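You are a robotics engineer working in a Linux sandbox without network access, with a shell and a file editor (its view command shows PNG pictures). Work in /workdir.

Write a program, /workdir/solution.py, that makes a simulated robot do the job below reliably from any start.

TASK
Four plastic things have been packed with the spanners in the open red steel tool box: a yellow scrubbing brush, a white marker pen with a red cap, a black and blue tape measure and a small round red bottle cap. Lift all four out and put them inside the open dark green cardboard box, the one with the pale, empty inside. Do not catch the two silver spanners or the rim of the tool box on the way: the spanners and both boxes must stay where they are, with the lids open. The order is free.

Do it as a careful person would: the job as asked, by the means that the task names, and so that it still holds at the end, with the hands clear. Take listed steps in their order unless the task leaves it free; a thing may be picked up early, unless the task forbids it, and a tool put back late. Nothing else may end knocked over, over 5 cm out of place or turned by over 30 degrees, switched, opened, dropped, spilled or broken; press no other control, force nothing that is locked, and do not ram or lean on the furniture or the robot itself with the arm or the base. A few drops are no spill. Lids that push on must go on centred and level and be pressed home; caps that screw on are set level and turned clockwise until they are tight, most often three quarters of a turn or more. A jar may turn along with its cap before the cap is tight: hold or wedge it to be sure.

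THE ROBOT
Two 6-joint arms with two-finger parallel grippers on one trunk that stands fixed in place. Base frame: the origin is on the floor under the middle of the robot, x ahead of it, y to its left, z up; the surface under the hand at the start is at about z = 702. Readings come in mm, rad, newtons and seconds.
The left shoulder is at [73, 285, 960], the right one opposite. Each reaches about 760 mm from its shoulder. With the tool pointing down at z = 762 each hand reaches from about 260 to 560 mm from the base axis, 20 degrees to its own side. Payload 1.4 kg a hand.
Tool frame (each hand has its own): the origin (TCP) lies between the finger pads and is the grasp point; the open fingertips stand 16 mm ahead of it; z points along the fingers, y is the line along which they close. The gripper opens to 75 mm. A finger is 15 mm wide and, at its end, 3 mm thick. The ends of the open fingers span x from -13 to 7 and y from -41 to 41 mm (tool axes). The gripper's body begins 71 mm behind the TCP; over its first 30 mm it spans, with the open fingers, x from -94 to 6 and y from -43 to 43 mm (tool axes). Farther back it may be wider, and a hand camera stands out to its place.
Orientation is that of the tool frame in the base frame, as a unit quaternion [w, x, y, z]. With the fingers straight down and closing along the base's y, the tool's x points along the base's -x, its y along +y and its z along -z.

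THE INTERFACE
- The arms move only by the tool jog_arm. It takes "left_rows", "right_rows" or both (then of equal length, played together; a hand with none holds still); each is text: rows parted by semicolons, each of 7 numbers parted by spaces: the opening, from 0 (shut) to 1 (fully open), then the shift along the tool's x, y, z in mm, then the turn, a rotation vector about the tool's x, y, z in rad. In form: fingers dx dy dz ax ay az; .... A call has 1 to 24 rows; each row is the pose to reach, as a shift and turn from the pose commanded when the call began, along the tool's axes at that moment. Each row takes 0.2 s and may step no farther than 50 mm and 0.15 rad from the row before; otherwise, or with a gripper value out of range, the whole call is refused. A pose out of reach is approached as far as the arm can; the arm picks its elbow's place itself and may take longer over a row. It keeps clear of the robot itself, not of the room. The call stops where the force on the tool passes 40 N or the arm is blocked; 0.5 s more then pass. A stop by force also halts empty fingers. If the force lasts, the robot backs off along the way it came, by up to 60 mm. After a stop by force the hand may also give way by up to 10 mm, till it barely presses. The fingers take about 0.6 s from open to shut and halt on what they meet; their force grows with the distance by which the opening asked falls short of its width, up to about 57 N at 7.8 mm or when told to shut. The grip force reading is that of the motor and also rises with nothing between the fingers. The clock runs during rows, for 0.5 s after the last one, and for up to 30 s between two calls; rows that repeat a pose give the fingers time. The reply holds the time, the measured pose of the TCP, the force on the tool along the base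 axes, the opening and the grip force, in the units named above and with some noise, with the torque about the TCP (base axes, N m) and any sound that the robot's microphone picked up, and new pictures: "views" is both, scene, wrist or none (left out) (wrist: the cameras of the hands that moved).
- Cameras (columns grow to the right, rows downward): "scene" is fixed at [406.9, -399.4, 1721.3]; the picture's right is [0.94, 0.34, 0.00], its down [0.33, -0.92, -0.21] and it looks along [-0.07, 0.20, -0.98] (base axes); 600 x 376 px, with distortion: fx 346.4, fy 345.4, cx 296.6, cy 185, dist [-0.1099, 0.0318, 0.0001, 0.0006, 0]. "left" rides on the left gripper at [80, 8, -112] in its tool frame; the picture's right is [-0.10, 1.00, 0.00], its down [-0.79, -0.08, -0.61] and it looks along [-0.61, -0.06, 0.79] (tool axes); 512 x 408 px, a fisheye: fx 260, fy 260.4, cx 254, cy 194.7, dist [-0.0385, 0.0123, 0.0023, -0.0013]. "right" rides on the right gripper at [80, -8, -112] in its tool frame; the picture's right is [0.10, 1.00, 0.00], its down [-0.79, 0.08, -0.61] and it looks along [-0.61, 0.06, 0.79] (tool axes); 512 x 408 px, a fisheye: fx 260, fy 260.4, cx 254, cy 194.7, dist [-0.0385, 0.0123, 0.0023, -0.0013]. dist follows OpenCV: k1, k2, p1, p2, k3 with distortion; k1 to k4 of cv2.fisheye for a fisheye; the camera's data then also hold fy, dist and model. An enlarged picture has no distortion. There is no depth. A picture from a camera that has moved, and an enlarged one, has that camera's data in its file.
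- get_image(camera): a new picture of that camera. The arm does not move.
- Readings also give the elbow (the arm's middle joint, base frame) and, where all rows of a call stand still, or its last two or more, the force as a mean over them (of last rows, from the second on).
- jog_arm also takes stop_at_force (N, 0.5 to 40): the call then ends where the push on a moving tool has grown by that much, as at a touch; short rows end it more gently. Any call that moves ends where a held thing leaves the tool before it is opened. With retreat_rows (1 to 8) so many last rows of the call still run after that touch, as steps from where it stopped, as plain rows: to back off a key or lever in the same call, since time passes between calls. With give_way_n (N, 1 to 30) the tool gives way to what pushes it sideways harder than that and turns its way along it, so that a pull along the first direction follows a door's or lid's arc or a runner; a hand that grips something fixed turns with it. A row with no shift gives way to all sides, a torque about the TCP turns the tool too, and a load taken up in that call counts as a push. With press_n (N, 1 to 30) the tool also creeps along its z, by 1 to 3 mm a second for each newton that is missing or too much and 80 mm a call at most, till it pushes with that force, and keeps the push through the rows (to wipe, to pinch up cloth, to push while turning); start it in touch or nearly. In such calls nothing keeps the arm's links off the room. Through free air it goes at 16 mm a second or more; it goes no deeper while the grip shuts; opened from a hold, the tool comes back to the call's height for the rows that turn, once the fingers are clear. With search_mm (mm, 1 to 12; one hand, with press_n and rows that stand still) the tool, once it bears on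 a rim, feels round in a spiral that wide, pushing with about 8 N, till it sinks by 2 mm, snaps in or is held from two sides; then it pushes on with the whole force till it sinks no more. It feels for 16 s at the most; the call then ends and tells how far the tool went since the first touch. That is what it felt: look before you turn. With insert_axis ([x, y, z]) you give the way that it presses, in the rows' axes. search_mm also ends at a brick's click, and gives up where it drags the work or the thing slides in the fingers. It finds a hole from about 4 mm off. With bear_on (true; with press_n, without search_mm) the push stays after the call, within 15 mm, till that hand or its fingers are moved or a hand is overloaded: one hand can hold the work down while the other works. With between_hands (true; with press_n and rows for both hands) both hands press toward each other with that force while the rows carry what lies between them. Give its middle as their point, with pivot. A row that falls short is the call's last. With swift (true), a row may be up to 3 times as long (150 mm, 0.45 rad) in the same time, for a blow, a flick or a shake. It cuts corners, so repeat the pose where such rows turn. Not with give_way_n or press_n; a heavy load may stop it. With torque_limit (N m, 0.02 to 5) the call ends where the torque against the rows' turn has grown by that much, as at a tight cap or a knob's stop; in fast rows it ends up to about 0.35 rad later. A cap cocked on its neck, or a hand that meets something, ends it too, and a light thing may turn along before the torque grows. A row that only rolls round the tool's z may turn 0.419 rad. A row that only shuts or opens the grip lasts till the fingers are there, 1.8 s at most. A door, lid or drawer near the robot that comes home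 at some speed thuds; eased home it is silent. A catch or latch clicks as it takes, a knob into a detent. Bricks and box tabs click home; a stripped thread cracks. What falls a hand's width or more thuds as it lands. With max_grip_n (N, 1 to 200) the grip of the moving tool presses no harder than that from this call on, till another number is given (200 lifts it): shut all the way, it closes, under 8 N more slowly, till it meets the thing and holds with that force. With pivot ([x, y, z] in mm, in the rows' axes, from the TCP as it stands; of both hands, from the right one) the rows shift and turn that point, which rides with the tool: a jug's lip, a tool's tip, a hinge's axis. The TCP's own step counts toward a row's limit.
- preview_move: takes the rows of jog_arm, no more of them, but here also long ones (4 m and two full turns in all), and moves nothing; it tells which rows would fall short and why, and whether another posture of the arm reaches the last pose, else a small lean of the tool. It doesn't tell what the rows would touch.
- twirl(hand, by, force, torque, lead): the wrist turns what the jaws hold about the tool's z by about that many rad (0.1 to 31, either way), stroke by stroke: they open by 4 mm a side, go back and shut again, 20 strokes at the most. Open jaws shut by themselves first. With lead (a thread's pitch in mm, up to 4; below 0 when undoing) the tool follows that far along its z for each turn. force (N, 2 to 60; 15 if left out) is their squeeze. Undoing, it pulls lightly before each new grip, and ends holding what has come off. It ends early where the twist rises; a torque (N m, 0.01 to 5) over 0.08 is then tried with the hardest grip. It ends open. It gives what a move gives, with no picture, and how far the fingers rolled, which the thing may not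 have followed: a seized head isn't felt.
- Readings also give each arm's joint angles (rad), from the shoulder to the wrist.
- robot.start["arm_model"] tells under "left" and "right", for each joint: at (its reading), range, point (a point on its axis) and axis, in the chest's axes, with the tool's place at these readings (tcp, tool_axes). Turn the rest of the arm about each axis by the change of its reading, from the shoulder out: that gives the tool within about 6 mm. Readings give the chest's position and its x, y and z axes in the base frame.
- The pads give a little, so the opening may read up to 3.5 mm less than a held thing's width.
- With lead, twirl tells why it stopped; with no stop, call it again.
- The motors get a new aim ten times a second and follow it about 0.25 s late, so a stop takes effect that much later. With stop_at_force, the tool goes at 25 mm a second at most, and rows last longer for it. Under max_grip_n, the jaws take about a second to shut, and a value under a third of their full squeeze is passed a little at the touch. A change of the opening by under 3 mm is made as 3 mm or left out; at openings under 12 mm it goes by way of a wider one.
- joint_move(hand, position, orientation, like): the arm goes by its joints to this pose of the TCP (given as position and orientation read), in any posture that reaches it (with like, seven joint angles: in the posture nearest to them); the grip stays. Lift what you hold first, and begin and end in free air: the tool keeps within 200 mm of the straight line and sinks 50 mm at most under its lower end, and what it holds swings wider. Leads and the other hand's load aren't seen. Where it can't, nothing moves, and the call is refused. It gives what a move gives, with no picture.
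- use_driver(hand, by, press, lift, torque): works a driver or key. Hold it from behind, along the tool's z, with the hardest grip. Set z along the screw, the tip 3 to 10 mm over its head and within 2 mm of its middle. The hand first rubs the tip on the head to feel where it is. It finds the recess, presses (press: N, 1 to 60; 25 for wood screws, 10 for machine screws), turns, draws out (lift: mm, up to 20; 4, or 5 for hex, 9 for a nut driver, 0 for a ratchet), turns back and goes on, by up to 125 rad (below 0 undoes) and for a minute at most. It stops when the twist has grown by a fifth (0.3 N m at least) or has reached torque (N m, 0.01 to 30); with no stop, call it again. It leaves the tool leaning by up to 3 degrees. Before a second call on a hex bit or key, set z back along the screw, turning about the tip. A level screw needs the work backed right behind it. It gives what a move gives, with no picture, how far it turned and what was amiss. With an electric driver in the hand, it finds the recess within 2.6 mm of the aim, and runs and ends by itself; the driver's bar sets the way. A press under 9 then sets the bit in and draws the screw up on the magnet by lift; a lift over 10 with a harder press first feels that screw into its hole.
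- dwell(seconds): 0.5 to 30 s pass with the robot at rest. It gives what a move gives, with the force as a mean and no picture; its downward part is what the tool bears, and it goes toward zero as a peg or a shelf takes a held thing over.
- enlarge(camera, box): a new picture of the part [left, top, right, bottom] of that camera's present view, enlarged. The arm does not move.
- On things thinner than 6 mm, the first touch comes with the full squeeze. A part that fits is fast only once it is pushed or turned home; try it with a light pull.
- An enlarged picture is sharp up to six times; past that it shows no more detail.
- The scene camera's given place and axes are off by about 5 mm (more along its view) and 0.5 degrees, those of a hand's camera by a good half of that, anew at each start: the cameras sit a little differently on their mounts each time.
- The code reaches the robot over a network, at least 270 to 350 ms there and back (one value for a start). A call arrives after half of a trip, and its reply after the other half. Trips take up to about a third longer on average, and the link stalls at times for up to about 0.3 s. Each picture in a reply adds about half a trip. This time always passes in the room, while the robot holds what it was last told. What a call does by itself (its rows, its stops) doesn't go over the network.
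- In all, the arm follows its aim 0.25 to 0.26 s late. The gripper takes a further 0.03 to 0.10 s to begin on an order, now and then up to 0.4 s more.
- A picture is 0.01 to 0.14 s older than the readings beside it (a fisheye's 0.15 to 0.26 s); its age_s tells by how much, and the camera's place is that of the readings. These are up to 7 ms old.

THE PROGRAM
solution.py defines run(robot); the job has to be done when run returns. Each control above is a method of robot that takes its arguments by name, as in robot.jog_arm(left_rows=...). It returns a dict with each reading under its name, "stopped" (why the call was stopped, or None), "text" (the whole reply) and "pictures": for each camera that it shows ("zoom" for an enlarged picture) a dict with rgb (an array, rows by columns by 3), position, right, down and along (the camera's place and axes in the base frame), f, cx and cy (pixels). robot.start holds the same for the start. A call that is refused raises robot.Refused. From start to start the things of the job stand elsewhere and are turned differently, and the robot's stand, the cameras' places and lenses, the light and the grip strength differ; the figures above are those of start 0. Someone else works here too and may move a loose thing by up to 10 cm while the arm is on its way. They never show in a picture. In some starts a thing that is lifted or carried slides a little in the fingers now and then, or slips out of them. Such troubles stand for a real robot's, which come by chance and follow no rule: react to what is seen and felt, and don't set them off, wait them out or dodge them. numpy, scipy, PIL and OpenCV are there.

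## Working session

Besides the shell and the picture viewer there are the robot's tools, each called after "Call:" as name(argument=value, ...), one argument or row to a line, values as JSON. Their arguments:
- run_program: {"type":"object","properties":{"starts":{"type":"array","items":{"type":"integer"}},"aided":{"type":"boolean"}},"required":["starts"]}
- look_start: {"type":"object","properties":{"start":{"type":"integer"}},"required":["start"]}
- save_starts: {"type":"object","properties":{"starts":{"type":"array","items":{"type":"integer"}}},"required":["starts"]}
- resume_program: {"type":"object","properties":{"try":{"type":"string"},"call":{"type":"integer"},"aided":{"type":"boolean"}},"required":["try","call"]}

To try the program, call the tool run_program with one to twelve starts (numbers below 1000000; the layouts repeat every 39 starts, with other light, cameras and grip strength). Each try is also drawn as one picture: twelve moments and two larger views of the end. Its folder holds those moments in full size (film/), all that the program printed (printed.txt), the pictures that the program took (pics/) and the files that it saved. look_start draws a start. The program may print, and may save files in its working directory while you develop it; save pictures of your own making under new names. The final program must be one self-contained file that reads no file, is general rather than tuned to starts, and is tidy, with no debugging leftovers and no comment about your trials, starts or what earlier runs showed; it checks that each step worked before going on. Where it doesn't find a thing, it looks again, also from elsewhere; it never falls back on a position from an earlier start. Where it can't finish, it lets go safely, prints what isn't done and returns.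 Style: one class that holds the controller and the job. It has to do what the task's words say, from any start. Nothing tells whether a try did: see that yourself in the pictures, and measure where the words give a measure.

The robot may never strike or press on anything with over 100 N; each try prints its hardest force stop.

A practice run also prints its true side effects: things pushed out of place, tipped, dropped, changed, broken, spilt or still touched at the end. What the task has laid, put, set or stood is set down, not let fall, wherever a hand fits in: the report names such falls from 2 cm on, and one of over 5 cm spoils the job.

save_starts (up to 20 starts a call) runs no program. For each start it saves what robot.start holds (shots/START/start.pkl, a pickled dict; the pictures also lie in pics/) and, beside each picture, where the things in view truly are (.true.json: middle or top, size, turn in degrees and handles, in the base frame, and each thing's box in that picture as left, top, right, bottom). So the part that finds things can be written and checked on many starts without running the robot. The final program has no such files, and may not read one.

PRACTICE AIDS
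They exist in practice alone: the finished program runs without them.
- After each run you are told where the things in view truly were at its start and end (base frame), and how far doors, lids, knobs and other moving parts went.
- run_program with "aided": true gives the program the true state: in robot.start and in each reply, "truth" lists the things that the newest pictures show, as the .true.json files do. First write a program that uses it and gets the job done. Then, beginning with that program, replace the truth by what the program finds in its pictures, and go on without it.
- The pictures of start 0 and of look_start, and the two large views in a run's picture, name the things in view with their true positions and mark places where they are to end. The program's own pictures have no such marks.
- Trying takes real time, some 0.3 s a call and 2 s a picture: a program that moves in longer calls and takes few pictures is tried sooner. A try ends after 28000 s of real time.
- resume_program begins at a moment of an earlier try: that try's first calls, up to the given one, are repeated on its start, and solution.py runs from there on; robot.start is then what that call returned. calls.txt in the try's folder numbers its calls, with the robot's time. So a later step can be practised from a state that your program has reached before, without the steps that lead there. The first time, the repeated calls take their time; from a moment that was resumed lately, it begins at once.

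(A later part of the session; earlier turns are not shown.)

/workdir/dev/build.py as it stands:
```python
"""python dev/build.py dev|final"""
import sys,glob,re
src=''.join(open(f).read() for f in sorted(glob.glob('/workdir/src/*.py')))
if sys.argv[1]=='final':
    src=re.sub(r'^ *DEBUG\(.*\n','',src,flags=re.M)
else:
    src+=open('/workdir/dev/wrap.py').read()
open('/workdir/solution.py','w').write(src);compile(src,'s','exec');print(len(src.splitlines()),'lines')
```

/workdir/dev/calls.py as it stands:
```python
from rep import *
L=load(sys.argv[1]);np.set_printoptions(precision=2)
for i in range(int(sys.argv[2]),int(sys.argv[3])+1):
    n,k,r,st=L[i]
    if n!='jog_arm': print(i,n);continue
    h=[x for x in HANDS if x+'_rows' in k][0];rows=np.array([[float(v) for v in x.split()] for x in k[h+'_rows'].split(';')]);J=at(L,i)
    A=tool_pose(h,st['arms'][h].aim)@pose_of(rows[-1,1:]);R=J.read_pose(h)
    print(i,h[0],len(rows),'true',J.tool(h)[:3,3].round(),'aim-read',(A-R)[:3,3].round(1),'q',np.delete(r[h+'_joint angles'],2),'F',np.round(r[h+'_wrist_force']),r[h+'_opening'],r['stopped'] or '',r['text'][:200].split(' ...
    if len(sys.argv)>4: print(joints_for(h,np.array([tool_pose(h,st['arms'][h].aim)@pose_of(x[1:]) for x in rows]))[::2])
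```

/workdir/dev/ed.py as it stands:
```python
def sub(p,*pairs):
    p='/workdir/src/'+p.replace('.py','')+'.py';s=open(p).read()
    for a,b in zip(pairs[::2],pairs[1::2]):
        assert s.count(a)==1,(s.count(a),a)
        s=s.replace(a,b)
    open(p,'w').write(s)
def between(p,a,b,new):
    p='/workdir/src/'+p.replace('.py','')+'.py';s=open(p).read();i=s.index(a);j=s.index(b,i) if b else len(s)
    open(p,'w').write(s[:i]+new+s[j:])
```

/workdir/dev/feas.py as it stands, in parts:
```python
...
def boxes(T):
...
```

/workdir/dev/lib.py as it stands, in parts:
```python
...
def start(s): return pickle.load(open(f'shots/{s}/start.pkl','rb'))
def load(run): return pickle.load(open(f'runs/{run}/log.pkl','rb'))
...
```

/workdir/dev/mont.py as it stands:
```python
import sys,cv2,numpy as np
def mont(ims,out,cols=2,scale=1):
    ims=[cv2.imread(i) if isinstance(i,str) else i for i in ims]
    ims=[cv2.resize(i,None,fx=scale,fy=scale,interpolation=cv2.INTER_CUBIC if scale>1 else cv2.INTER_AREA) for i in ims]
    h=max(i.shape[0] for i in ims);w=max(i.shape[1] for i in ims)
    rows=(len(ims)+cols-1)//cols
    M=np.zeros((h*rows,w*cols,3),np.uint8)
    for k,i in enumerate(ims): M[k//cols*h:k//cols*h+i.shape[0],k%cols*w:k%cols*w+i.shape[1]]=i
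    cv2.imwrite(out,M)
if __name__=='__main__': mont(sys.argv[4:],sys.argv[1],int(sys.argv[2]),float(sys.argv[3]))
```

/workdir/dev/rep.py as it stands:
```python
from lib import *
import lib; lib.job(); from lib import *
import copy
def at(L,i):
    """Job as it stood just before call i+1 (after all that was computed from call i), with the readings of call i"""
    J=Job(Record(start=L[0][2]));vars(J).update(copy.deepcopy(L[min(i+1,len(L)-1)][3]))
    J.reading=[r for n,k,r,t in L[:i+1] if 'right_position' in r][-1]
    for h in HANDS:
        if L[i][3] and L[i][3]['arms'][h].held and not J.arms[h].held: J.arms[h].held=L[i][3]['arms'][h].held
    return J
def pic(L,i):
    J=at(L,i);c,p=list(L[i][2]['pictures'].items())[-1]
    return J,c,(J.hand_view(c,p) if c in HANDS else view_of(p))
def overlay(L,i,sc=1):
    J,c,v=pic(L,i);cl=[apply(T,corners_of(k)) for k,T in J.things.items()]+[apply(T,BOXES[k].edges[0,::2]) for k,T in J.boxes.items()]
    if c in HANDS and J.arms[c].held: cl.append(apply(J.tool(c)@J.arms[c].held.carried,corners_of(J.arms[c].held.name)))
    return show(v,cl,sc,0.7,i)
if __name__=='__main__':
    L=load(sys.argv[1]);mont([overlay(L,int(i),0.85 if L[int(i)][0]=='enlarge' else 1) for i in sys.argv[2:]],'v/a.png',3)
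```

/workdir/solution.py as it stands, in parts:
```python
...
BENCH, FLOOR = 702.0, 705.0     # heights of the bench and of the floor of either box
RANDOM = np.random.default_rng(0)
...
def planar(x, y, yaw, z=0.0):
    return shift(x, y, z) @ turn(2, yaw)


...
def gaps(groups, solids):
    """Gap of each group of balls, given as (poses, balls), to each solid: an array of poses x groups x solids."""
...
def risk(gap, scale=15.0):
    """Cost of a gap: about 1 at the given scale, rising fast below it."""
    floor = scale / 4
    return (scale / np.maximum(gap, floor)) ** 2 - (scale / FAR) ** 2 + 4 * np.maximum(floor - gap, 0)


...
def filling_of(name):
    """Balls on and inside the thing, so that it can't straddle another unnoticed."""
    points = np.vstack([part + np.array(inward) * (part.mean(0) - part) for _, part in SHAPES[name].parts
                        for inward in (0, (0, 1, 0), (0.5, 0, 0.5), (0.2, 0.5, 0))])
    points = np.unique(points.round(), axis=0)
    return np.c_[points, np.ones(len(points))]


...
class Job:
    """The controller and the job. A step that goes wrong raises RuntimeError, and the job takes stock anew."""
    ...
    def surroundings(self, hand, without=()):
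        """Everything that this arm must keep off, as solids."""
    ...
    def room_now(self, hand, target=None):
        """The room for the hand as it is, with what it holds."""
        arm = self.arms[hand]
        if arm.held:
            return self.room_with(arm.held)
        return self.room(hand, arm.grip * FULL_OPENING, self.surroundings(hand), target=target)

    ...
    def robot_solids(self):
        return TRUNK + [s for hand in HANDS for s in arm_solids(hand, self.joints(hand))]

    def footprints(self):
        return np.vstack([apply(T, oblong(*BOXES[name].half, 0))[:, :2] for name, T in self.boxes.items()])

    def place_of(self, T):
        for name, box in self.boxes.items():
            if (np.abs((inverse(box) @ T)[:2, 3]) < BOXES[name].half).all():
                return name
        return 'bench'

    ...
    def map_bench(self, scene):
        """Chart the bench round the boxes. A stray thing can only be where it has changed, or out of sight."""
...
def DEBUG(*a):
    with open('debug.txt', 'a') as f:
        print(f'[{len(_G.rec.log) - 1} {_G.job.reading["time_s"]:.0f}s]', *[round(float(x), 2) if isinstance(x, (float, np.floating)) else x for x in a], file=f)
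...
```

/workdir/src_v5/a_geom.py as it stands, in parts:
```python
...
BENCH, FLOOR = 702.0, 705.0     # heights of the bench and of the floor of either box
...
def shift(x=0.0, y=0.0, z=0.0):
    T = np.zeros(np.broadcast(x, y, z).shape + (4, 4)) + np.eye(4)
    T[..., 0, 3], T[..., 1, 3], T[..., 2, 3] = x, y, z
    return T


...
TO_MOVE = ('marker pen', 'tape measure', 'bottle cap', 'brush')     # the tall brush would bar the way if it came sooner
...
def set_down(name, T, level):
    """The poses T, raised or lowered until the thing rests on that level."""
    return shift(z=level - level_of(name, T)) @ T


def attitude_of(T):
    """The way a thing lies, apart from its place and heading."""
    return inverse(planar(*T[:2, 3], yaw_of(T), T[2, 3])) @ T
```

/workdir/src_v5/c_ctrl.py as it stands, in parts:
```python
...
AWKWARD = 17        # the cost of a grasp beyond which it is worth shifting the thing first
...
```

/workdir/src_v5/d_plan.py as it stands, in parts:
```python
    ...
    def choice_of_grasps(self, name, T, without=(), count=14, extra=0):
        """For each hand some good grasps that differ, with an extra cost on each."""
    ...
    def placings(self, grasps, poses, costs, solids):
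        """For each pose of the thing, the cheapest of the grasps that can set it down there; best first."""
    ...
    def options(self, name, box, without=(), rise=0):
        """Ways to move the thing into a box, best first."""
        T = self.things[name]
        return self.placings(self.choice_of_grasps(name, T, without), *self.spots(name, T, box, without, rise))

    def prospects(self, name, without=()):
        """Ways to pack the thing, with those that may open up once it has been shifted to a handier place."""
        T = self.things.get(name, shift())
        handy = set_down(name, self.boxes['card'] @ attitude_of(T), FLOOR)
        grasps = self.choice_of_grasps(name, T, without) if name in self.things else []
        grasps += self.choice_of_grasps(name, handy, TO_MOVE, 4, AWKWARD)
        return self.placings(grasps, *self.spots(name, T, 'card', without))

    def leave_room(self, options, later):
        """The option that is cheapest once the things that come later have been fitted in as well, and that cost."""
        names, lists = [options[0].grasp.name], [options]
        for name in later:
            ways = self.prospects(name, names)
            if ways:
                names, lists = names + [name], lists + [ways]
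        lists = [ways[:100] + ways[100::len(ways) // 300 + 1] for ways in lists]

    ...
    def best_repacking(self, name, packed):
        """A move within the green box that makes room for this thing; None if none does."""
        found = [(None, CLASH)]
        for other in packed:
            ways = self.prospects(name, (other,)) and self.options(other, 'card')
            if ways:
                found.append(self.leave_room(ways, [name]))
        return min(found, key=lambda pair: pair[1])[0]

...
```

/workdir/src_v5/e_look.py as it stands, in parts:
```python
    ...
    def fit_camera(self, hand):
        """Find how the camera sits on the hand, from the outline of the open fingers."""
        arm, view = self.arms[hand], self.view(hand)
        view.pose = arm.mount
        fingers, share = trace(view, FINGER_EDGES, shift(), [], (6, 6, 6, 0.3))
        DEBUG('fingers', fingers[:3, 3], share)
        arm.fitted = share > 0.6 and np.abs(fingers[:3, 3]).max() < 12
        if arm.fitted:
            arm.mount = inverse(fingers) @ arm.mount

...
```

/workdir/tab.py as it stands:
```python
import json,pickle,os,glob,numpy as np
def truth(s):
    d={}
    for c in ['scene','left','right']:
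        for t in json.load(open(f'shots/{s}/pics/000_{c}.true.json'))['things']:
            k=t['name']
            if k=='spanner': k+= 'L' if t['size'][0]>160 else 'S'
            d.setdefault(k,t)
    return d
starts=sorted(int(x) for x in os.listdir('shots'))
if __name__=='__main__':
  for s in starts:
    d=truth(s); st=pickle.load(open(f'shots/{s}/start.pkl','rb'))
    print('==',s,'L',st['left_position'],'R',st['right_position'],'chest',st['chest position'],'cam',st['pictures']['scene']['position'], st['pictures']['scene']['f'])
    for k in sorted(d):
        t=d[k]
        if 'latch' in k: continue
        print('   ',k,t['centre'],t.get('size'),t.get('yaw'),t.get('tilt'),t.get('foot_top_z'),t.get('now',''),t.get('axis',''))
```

View /workdir/v/a.png

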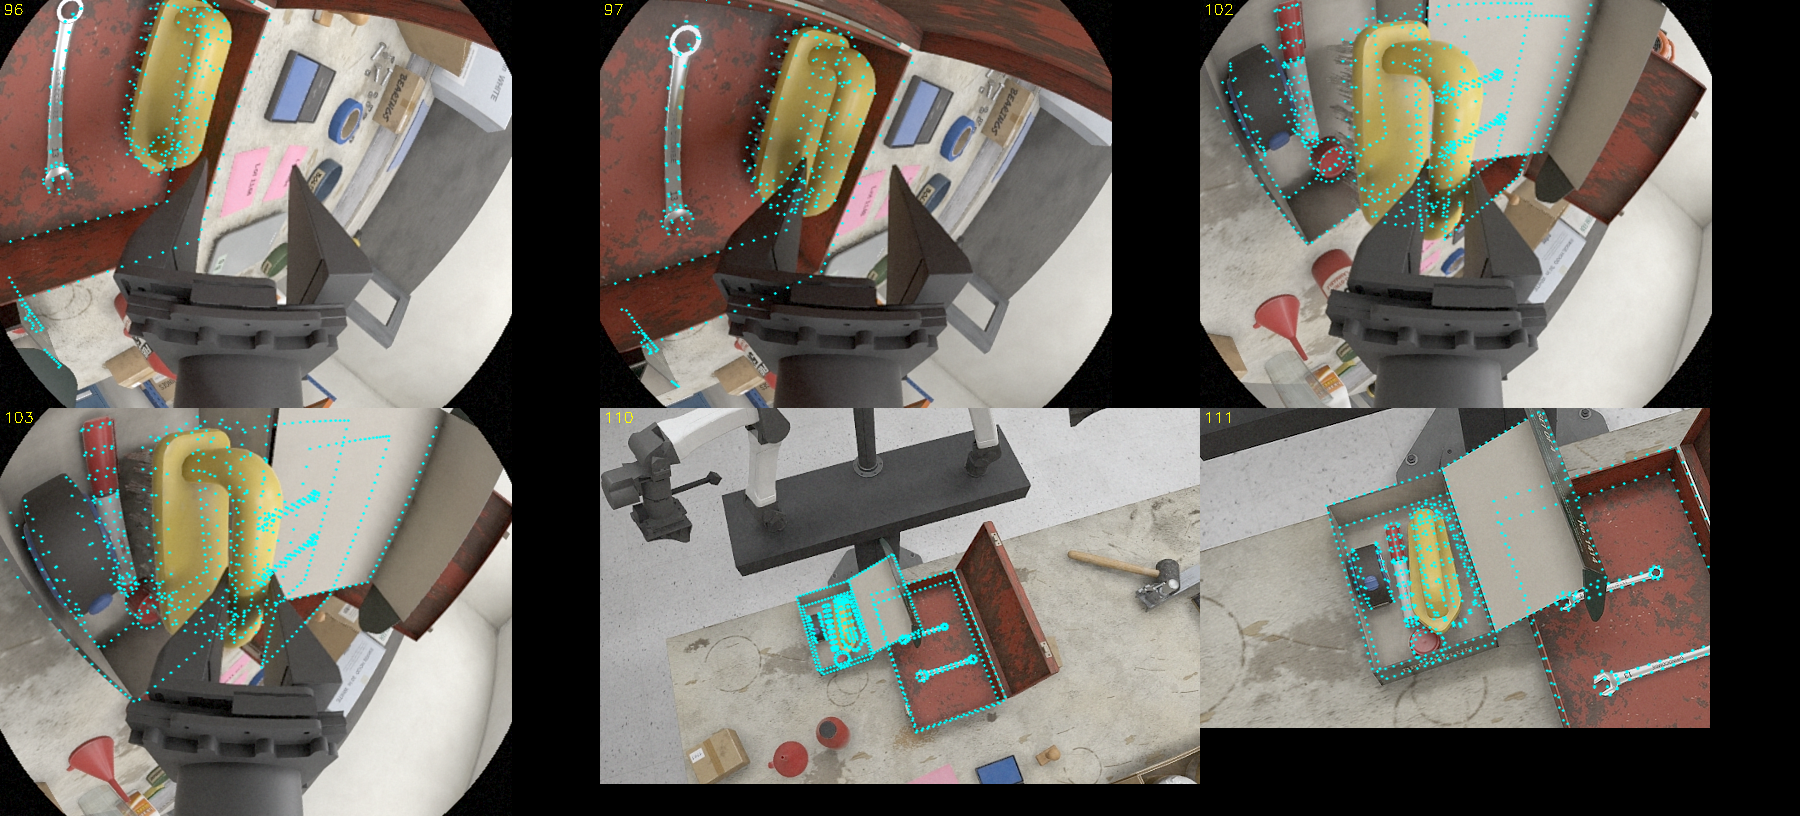

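```bash
cd /workdir && grep -E "^\[(3[3-9]|4[0-9]|5[0-9]|6[0-9]|7[01]) " runs/016_start75/debug.txt | grep -v -E "recheck|map "| cut -c1-160; ./py dev/calls.py 016_start75 34 44;  ./py dev/calls.py 016_start75 52 66; ./py dev/rep.py 016_start75 $(./py -c "
from lib import *
L=load('016_start75');print(*[i for i in range(35,70) if L[i][2].get('pictures') and L[i][0]!='get_image'][:9])")
```

```text
[33 176s] register 275 [1.3 0.5 0.7]
[34 178s] register 312 [1.2 0.4 0.5]
[36 184s] grip tape measure 31.7 [-0.2 -1.7 -1. ]
[38 191s] box [-3.3 -4.2 -2.8] 0.96
[39 193s] box [-0.1  1.5  1.2] 0.91
[41 198s] put tape measure [11.6  8.5 12.7] [4.2, 1.3, 6.6] 31.7
[47 207s] found tape measure card [ 400.4 -177.2  705. ] 0.36 1.0
[47 207s] pack [('brus', 67.2), ('bott', 31.1)] 99.9
[47 207s] pack [('brus', 58.1), ('bott', 30.4)] 89.55
[47 207s] move bottle cap left 11.25 30.39 width 40 to [ 531.  -194.1  716. ]
[50 250s] register 332 [ 2.9 -5.3  2.2]
[53 258s] grip bottle cap 38.9 [-0.8  1.7 -0.1]
[55 268s] box [ -5.2 -12.3   9.1] 0.94
[56 271s] box [-2.5  0.7 -4.2] 0.94
[57 275s] PRINT Trouble: the left arm is 37 mm off its path
[57 275s] 
[59 290s] register 272 [-7.6 -3.4  0.2]
[60 294s] register 130 [-1.  -3.4 -0.9]
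[61 298s] register 349 [4.2 0.4 0.6]
[63 305s] put bottle cap [-0.9  2.   3.6] [-3.8, 4.3, 7.7] 38.9
[71 330s] found tape measure card [ 405.6 -182.8  705. ] 1.98 1.0
[71 330s] pack [('brus', 39.6), ('bott', 27.3)] 68.25
[71 330s] pack [('brus', 38.5), ('bott', 26.9)] 67.59
[71 330s] move bottle cap left 11.15 26.9 width 40 to [ 530.4 -193.8  716. ]
34 r 5 true [382. 166. 783.] aim-read [-0.5 -5.2 -9.8] q [0.8  1.13 0.99 0.82 1.18 1.92] F [-2. -2.  2.] 55.9  
35 r 9 true [387. 148. 757.] aim-read [ 3.5 -0.6 -6.2] q [0.78 1.17 1.   0.85 1.23 2.  ] F [-5. -4.  2.] 55.9  
36 r 1 true [388. 149. 757.] aim-read [ 2.4 -1.9 -6.5] q [0.78 1.17 1.   0.84 1.23 2.  ] F [-6. -6.  2.] 31.7  
37 r 13 true [488.  63. 997.] aim-read [ 2.3  4.1 26. ] q [0.6  0.68 0.97 0.96 1.45 1.54] F [ 5.  4. -2.] 31.7  
38 r 13 true [ 439. -168.  825.] aim-read [-2.4  0.1 -0.3] q [0.26 0.85 1.28 1.13 1.48 0.38] F [-2.  0. -2.] 31.7  
39 r 5 true [ 407. -175.  775.] aim-read [-5.7  0.2  1.2] q [0.26 0.94 1.37 1.08 1.44 0.28] F [-1. -1. -1.] 31.7  
40 r 3 true [ 399. -177.  770.] aim-read [-7.  -0.7  2.3] q [0.27 0.96 1.37 1.1  1.44 0.28] F [ 0. -0. -1.] 31.7  
41 r 6 true [ 398. -181.  769.] aim-read [-16.3 -10.9 -15.7] q [0.26 0.96 1.38 1.1  1.45 0.27] F [4. 1. 7.] 31.7  
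42 r 3 true [ 398. -179.  770.] aim-read [-0.1 -1.7 -1. ] q [0.26 0.96 1.38 1.1  1.44 0.27] F [-1.  0. -0.] 31.7  
43 r 1 true [ 398. -180.  770.] aim-read [-0.2 -1.3 -1. ] q [0.26 0.96 1.38 1.1  1.44 0.27] F [-0.  0. -0.] 43.7  
44 r 21 true [ 134. -498. 1070.] aim-read [0.4 2.8 0.2] q [-1.27 -0.37  1.77  1.35  1.54 -0.03] F [ 0. -1. -0.] 43.7  
52 l 3 true [391.  51. 721.] aim-read [-5.3  2.  -3.7] q [ 0.45  0.77  2.08 -0.12  0.73 -1.13] F [ 2. -2. -0.] 52.0  
53 l 1 true [390.  51. 721.] aim-read [-4.7  2.5 -3.6] q [ 0.46  0.77  2.08 -0.13  0.73 -1.14] F [2. 0. 1.] 38.9  
54 l 22 true [418.  76. 819.] aim-read [ 2.1 -0.6  4.6] q [ 0.4   0.45  2.08  0.09  0.83 -0.92] F [ 3. -1. -4.] 38.9  
55 l 21 true [ 525. -180.  834.] aim-read [-3.2 -2.2 -8.1] q [0.85 1.05 1.02 0.12 1.74 0.61] F [0. 1. 2.] 38.9  
56 l 6 true [ 536. -213.  817.] aim-read [ -3.4   1.7 -11.3] q [0.91 1.24 0.76 0.12 1.86 0.49] F [-3.  4.  1.] 38.9  
57 l 11 true [ 533. -207.  774.] aim-read [ -2.3  11.8 -40.6] q [0.91 1.33 0.71 0.14 1.87 0.49] F [-5.  7.  9.] 38.9  
58 l 13 true [471. -67. 987.] aim-read [-3.2  2.8  3.2] q [ 0.72  0.56  1.19  0.63  1.32 -0.13] F [ 6. -7.  3.] 38.9  
59 l 13 true [398.  75. 820.] aim-read [-2.2  1.9 -4.4] q [ 0.43  0.45  2.04  0.21  0.87 -0.8 ] F [1. 1. 1.] 38.9  
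60 l 6 true [443.  64. 819.] aim-read [-1.4  0.6 -4.9] q [ 0.37  0.51  2.08 -0.11  0.78 -0.8 ] F [-2. -0.  1.] 38.9  
61 l 12 true [397.  54. 754.] aim-read [-5.4  1.8 -6.8] q [ 0.39  0.72  2.07 -0.14  0.6  -0.85] F [1. 0. 1.] 38.9  
62 l 7 true [386.  55. 736.] aim-read [-2.8  1.4 -5.1] q [ 0.42  0.74  2.09 -0.12  0.67 -0.96] F [-0.  0.  2.] 38.9  
63 l 11 true [388.  54. 725.] aim-read [  1.2  -2.7 -10.7] q [ 0.45  0.76  2.09 -0.12  0.73 -1.11] F [-4.  4.  8.] 38.9  
64 l 3 true [390.  54. 726.] aim-read [-1.5 -0.7 -1.4] q [ 0.45  0.75  2.09 -0.13  0.72 -1.11] F [ 2. -1. -0.] 38.9  
65 l 1 true [389.  54. 726.] aim-read [-1.2 -0.5 -1.2] q [ 0.45  0.75  2.09 -0.13  0.72 -1.11] F [-0.  0. -0.] 51.8  
66 l 22 true [386.  78. 846.] aim-read [ 0.4 -2.2  5.7] q [ 0.39  0.31  2.19  0.13  0.73 -0.97] F [-3.  1. -2.] 51.8  
```

View /workdir/v/a.png

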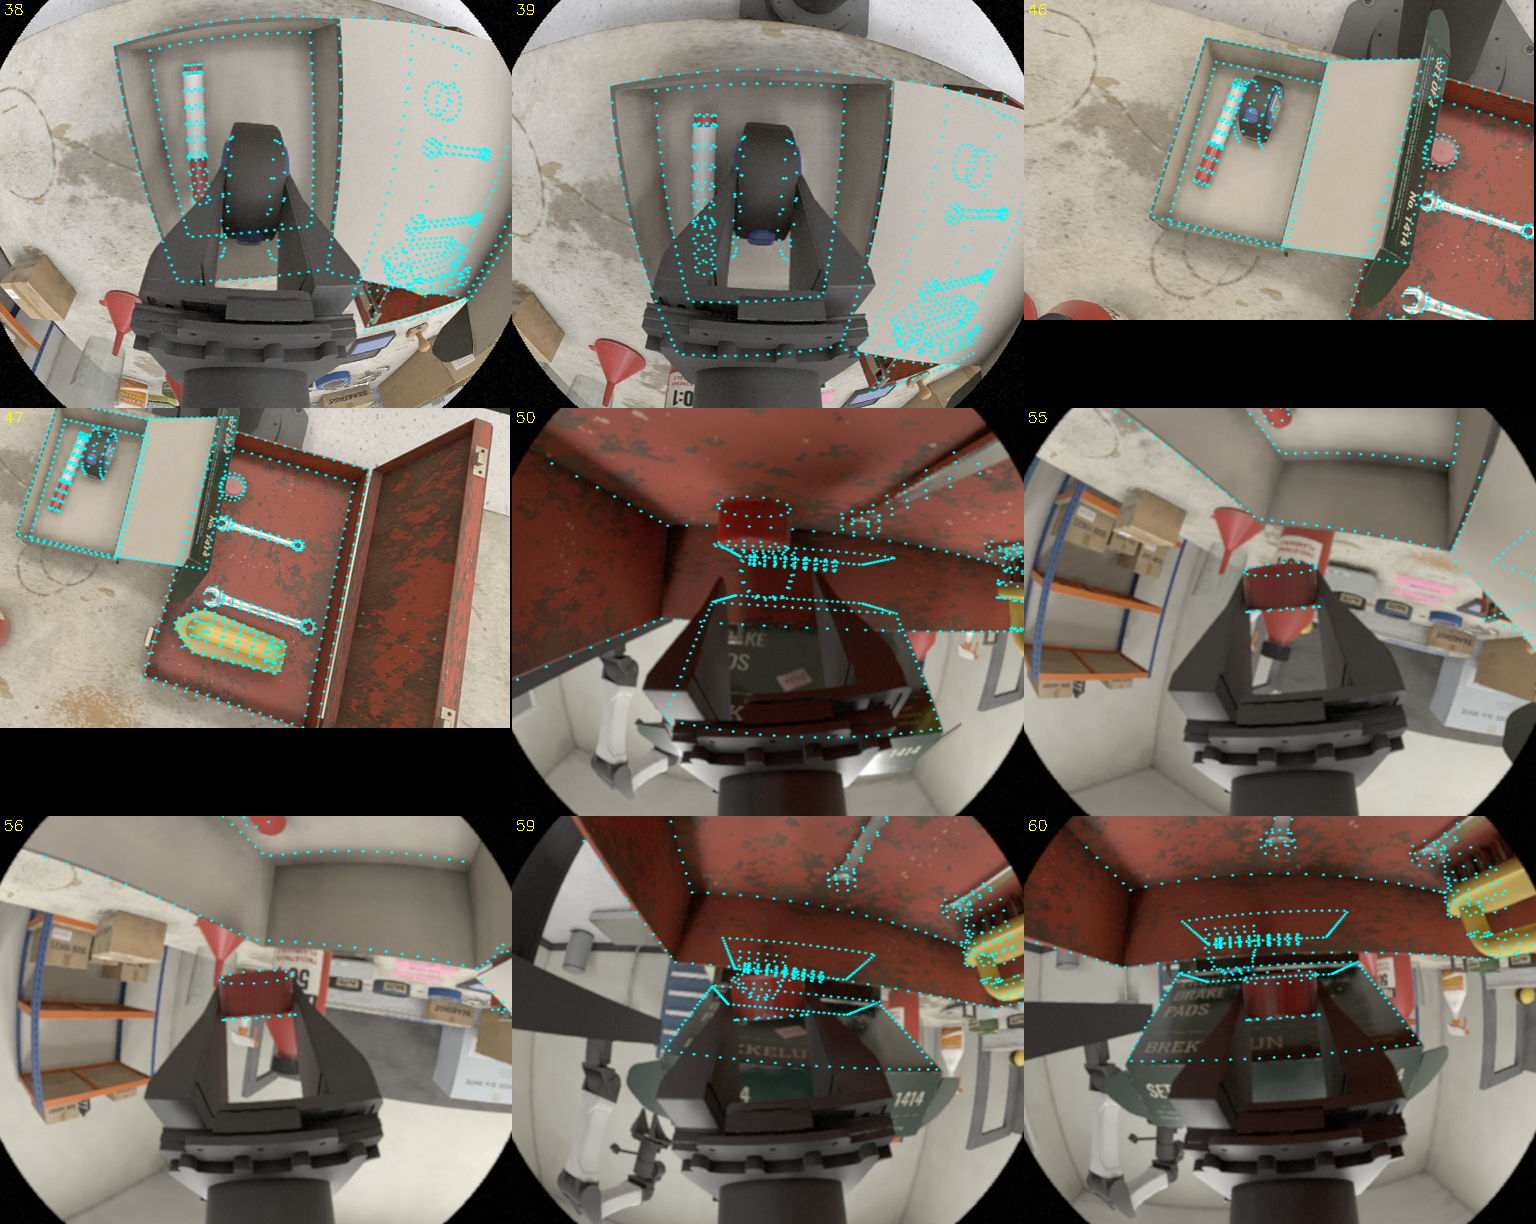

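```bash
cd /workdir && cat > /tmp/e1.py <<'E'
from ed import *
sub('e_look',"np.abs(fingers[:3, 3]).max() < 12","np.abs(fingers[:3, 3]).max() < 18")
between('d_plan',"    def prospects(","    def leave_room(",'''    def prospects(self, name, without=()):
        """Ways to pack the thing; if it is hard to take, also those that a shift to a handier place may open up."""
        T = self.things.get(name, shift())
        spots = self.spots(name, T, 'card', without)
        grasps = self.choice_of_grasps(name, T, without) if name in self.things else []
        ways = self.placings(grasps, *spots)
        if ways and ways[0].grasp.cost < AWKWARD:
            return ways
        handy = set_down(name, self.boxes['card'] @ attitude_of(T), FLOOR)
        return self.placings(grasps + self.choice_of_grasps(name, handy, TO_MOVE, 4, AWKWARD), *spots)

''')
sub('d_plan',"ways = self.prospects(name, (other,)) and self.options(other, 'card')","ways = self.options(name, 'card', (other,)) and self.options(other, 'card')")
E
./py /tmp/e1.py; grep -l -E "slipped" runs/01[0-6]*/printed.txt | while read f; do echo $f; cat $f | tr '\n' '|'; echo; done; ls -d runs/01[0-6]* | wc -l; (timeout 560 ./py dev/t_shift.py 55 25 8 29 34 20 18 28 33 32 26 38)
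```

```text
runs/011_start59/printed.txt
Trouble: the marker pen is not where it was|Trouble: there is no clear path for the right arm|Trouble: the left arm was stopped: stopped in row 8 (left hand): the held thing left the tool; the commanded pose is now the measured one|Trouble: the bottle cap has slipped out of the hand|Trouble: the left arm was stopped: stopped in row 20 (left hand): the force on the tool passed its limit at 43 N (the readings are from after the stop); the commanded pose is now the measured one|Trouble: the left arm was stopped: stopped in row 22 (left hand): the arm was blocked (hand on something outside); the commanded pose is now the measured one|All four things are in the green box.|
41
55 | mark r16 16+2 r12 | tape r68 14+5 | drag bott l 4>6 | bott r40 4+8 r10 | brus r26 6+12 r32 [9,7]  100s
25 | mark r16 13+9 r12 | tape r32 5+2 | bott r40 8+6 r10 | brus l26 8+4 r45 RELAY | brus r26 5+15 r32 [10,5]  72s
8 | mark r16 11+3 | tape r32 4+7 | bott r40 4+5 | brus l26 6+12 r45 [8,6]  47s
29 | mark r16 5+6 r12 | tape r32 2+13 | bott r40 4+7 r10 | brus r26 4+13 r45 [8,4]  52s
34 | mark l16 4+9 r19 | tape l32 1+4 | bott l40 5+9 | brus l26 4+11 r33 [8,8]  61s
20 | mark l16 5+12 r19 | tape l32 2+4 | bott r40 11+7 r20 | brus l26 4+9 r33 [8,9]  59s
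18 | mark r16 10+2 | tape r68 13+4 | drag bott l 5>8 | bott r40 4+11 r20 | brus r26 5+7 r22 [10,8]  85s
28 | mark r16 6+3 | tape r68 14+4 | drag bott l 4>8 | bott r40 5+15 r20 | brus r26 4+8 r22 [10,7]  92s
33 | mark l16 6+7 r26 | drag tape l 1>11 | clash tape l32 7+4 | drag bott l 3>16 | bott r40 9+6 | tape r68 14+9 REPACK | brus l26 7+20 r32 [6,5]  87s
32 | mark r16 9+8 r20 | tape r32 14+4 | drag bott l 2>6 | bott r40 5+9 r20 | brus r26 5+9 r33 [8,8]  70s
26 | mark r16 9+2 | tape r68 13+7 | drag bott r 3>8 | bott r40 5+10 r20 | brus r26 1+7 r11 [10,7]  99s
38 | mark r16 11+5 r13 | tape r32 13+4 | drag bott l 3>7 | bott r40 3+7 r10 | brus l26 4+10 r22 [11,6]  79s
```

```bash
cd /workdir && (nohup ./py dev/t_shift.py 0 1 2 3 4 5 6 7 10 11 12 13 14 15 17 19 21 22 23 24 27 30 31 35 36 37 33 > /tmp/shift_all.txt 2>&1 &) ; cat > dev/bench.py <<'E'

# practice only: lay one thing on the bench, forget it, and let the job find it again
_move = Job.move
def _stray(self, options, later=()):
    name = options[0].grasp.name
    pick = TO_MOVE[int(self.robot.start['pictures']['scene']['rgb'].sum()) % 4]
    if getattr(self, 'strayed', False) or name != pick or self.place_of(options[0].thing) != 'card':
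        return _move(self, options, later)
    T = self.things[name]
    fence = ConvexHull(self.footprints()).equations
    p = RANDOM.uniform([*self.footprints().min(0) - 60, -np.pi], [*self.footprints().max(0) + 60, np.pi], (6000, 3))
    p = p[((p[:, :2] @ fence[:, :2].T + fence[:, 2]).max(1) < 45) & (p[:, 0] > 380)]
    p = p[[self.place_of(shift(x, y)) == 'bench' for x, y, _ in p]]
    poses = set_down(name, planar(*p.T) @ attitude_of(T), BENCH + 3)
    solids = self.surroundings(None, (name,))
    gap = gaps([(poses, filling_of(name))], solids[1:])[:, 0]
    free = gap.min(1) > 12
    ways = self.placings(self.choice_of_grasps(name, T), poses[free], risk(gap[free]).sum(1) * 0, solids)
    DEBUG('STRAY', name, len(ways), ways and ways[0].thing[:3, 3])
    if not ways:
        return _move(self, options, later)
    self.strayed = True
    self.map_bench(self.first_scene)
    self.charts['bench'].blockers = self.robot_solids() + self.surroundings(None)[1:]
    _approach = self.approach
    self.approach = lambda hand, path, place, look, target=None: (path, self.room_now(hand)) if place == 'bench' else _approach(hand, path, place, look, target)
    try:
        _move(self, ways)
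    finally:
        del self.approach
    DEBUG('STRAYED', name, self.things.pop(name)[:3, 3])
Job.move = _stray
E
python dev/build.py dev && cat dev/bench.py >> solution.py && python -c "compile(open('solution.py').read(),'s','exec')"
```

```text
1894 lines
```

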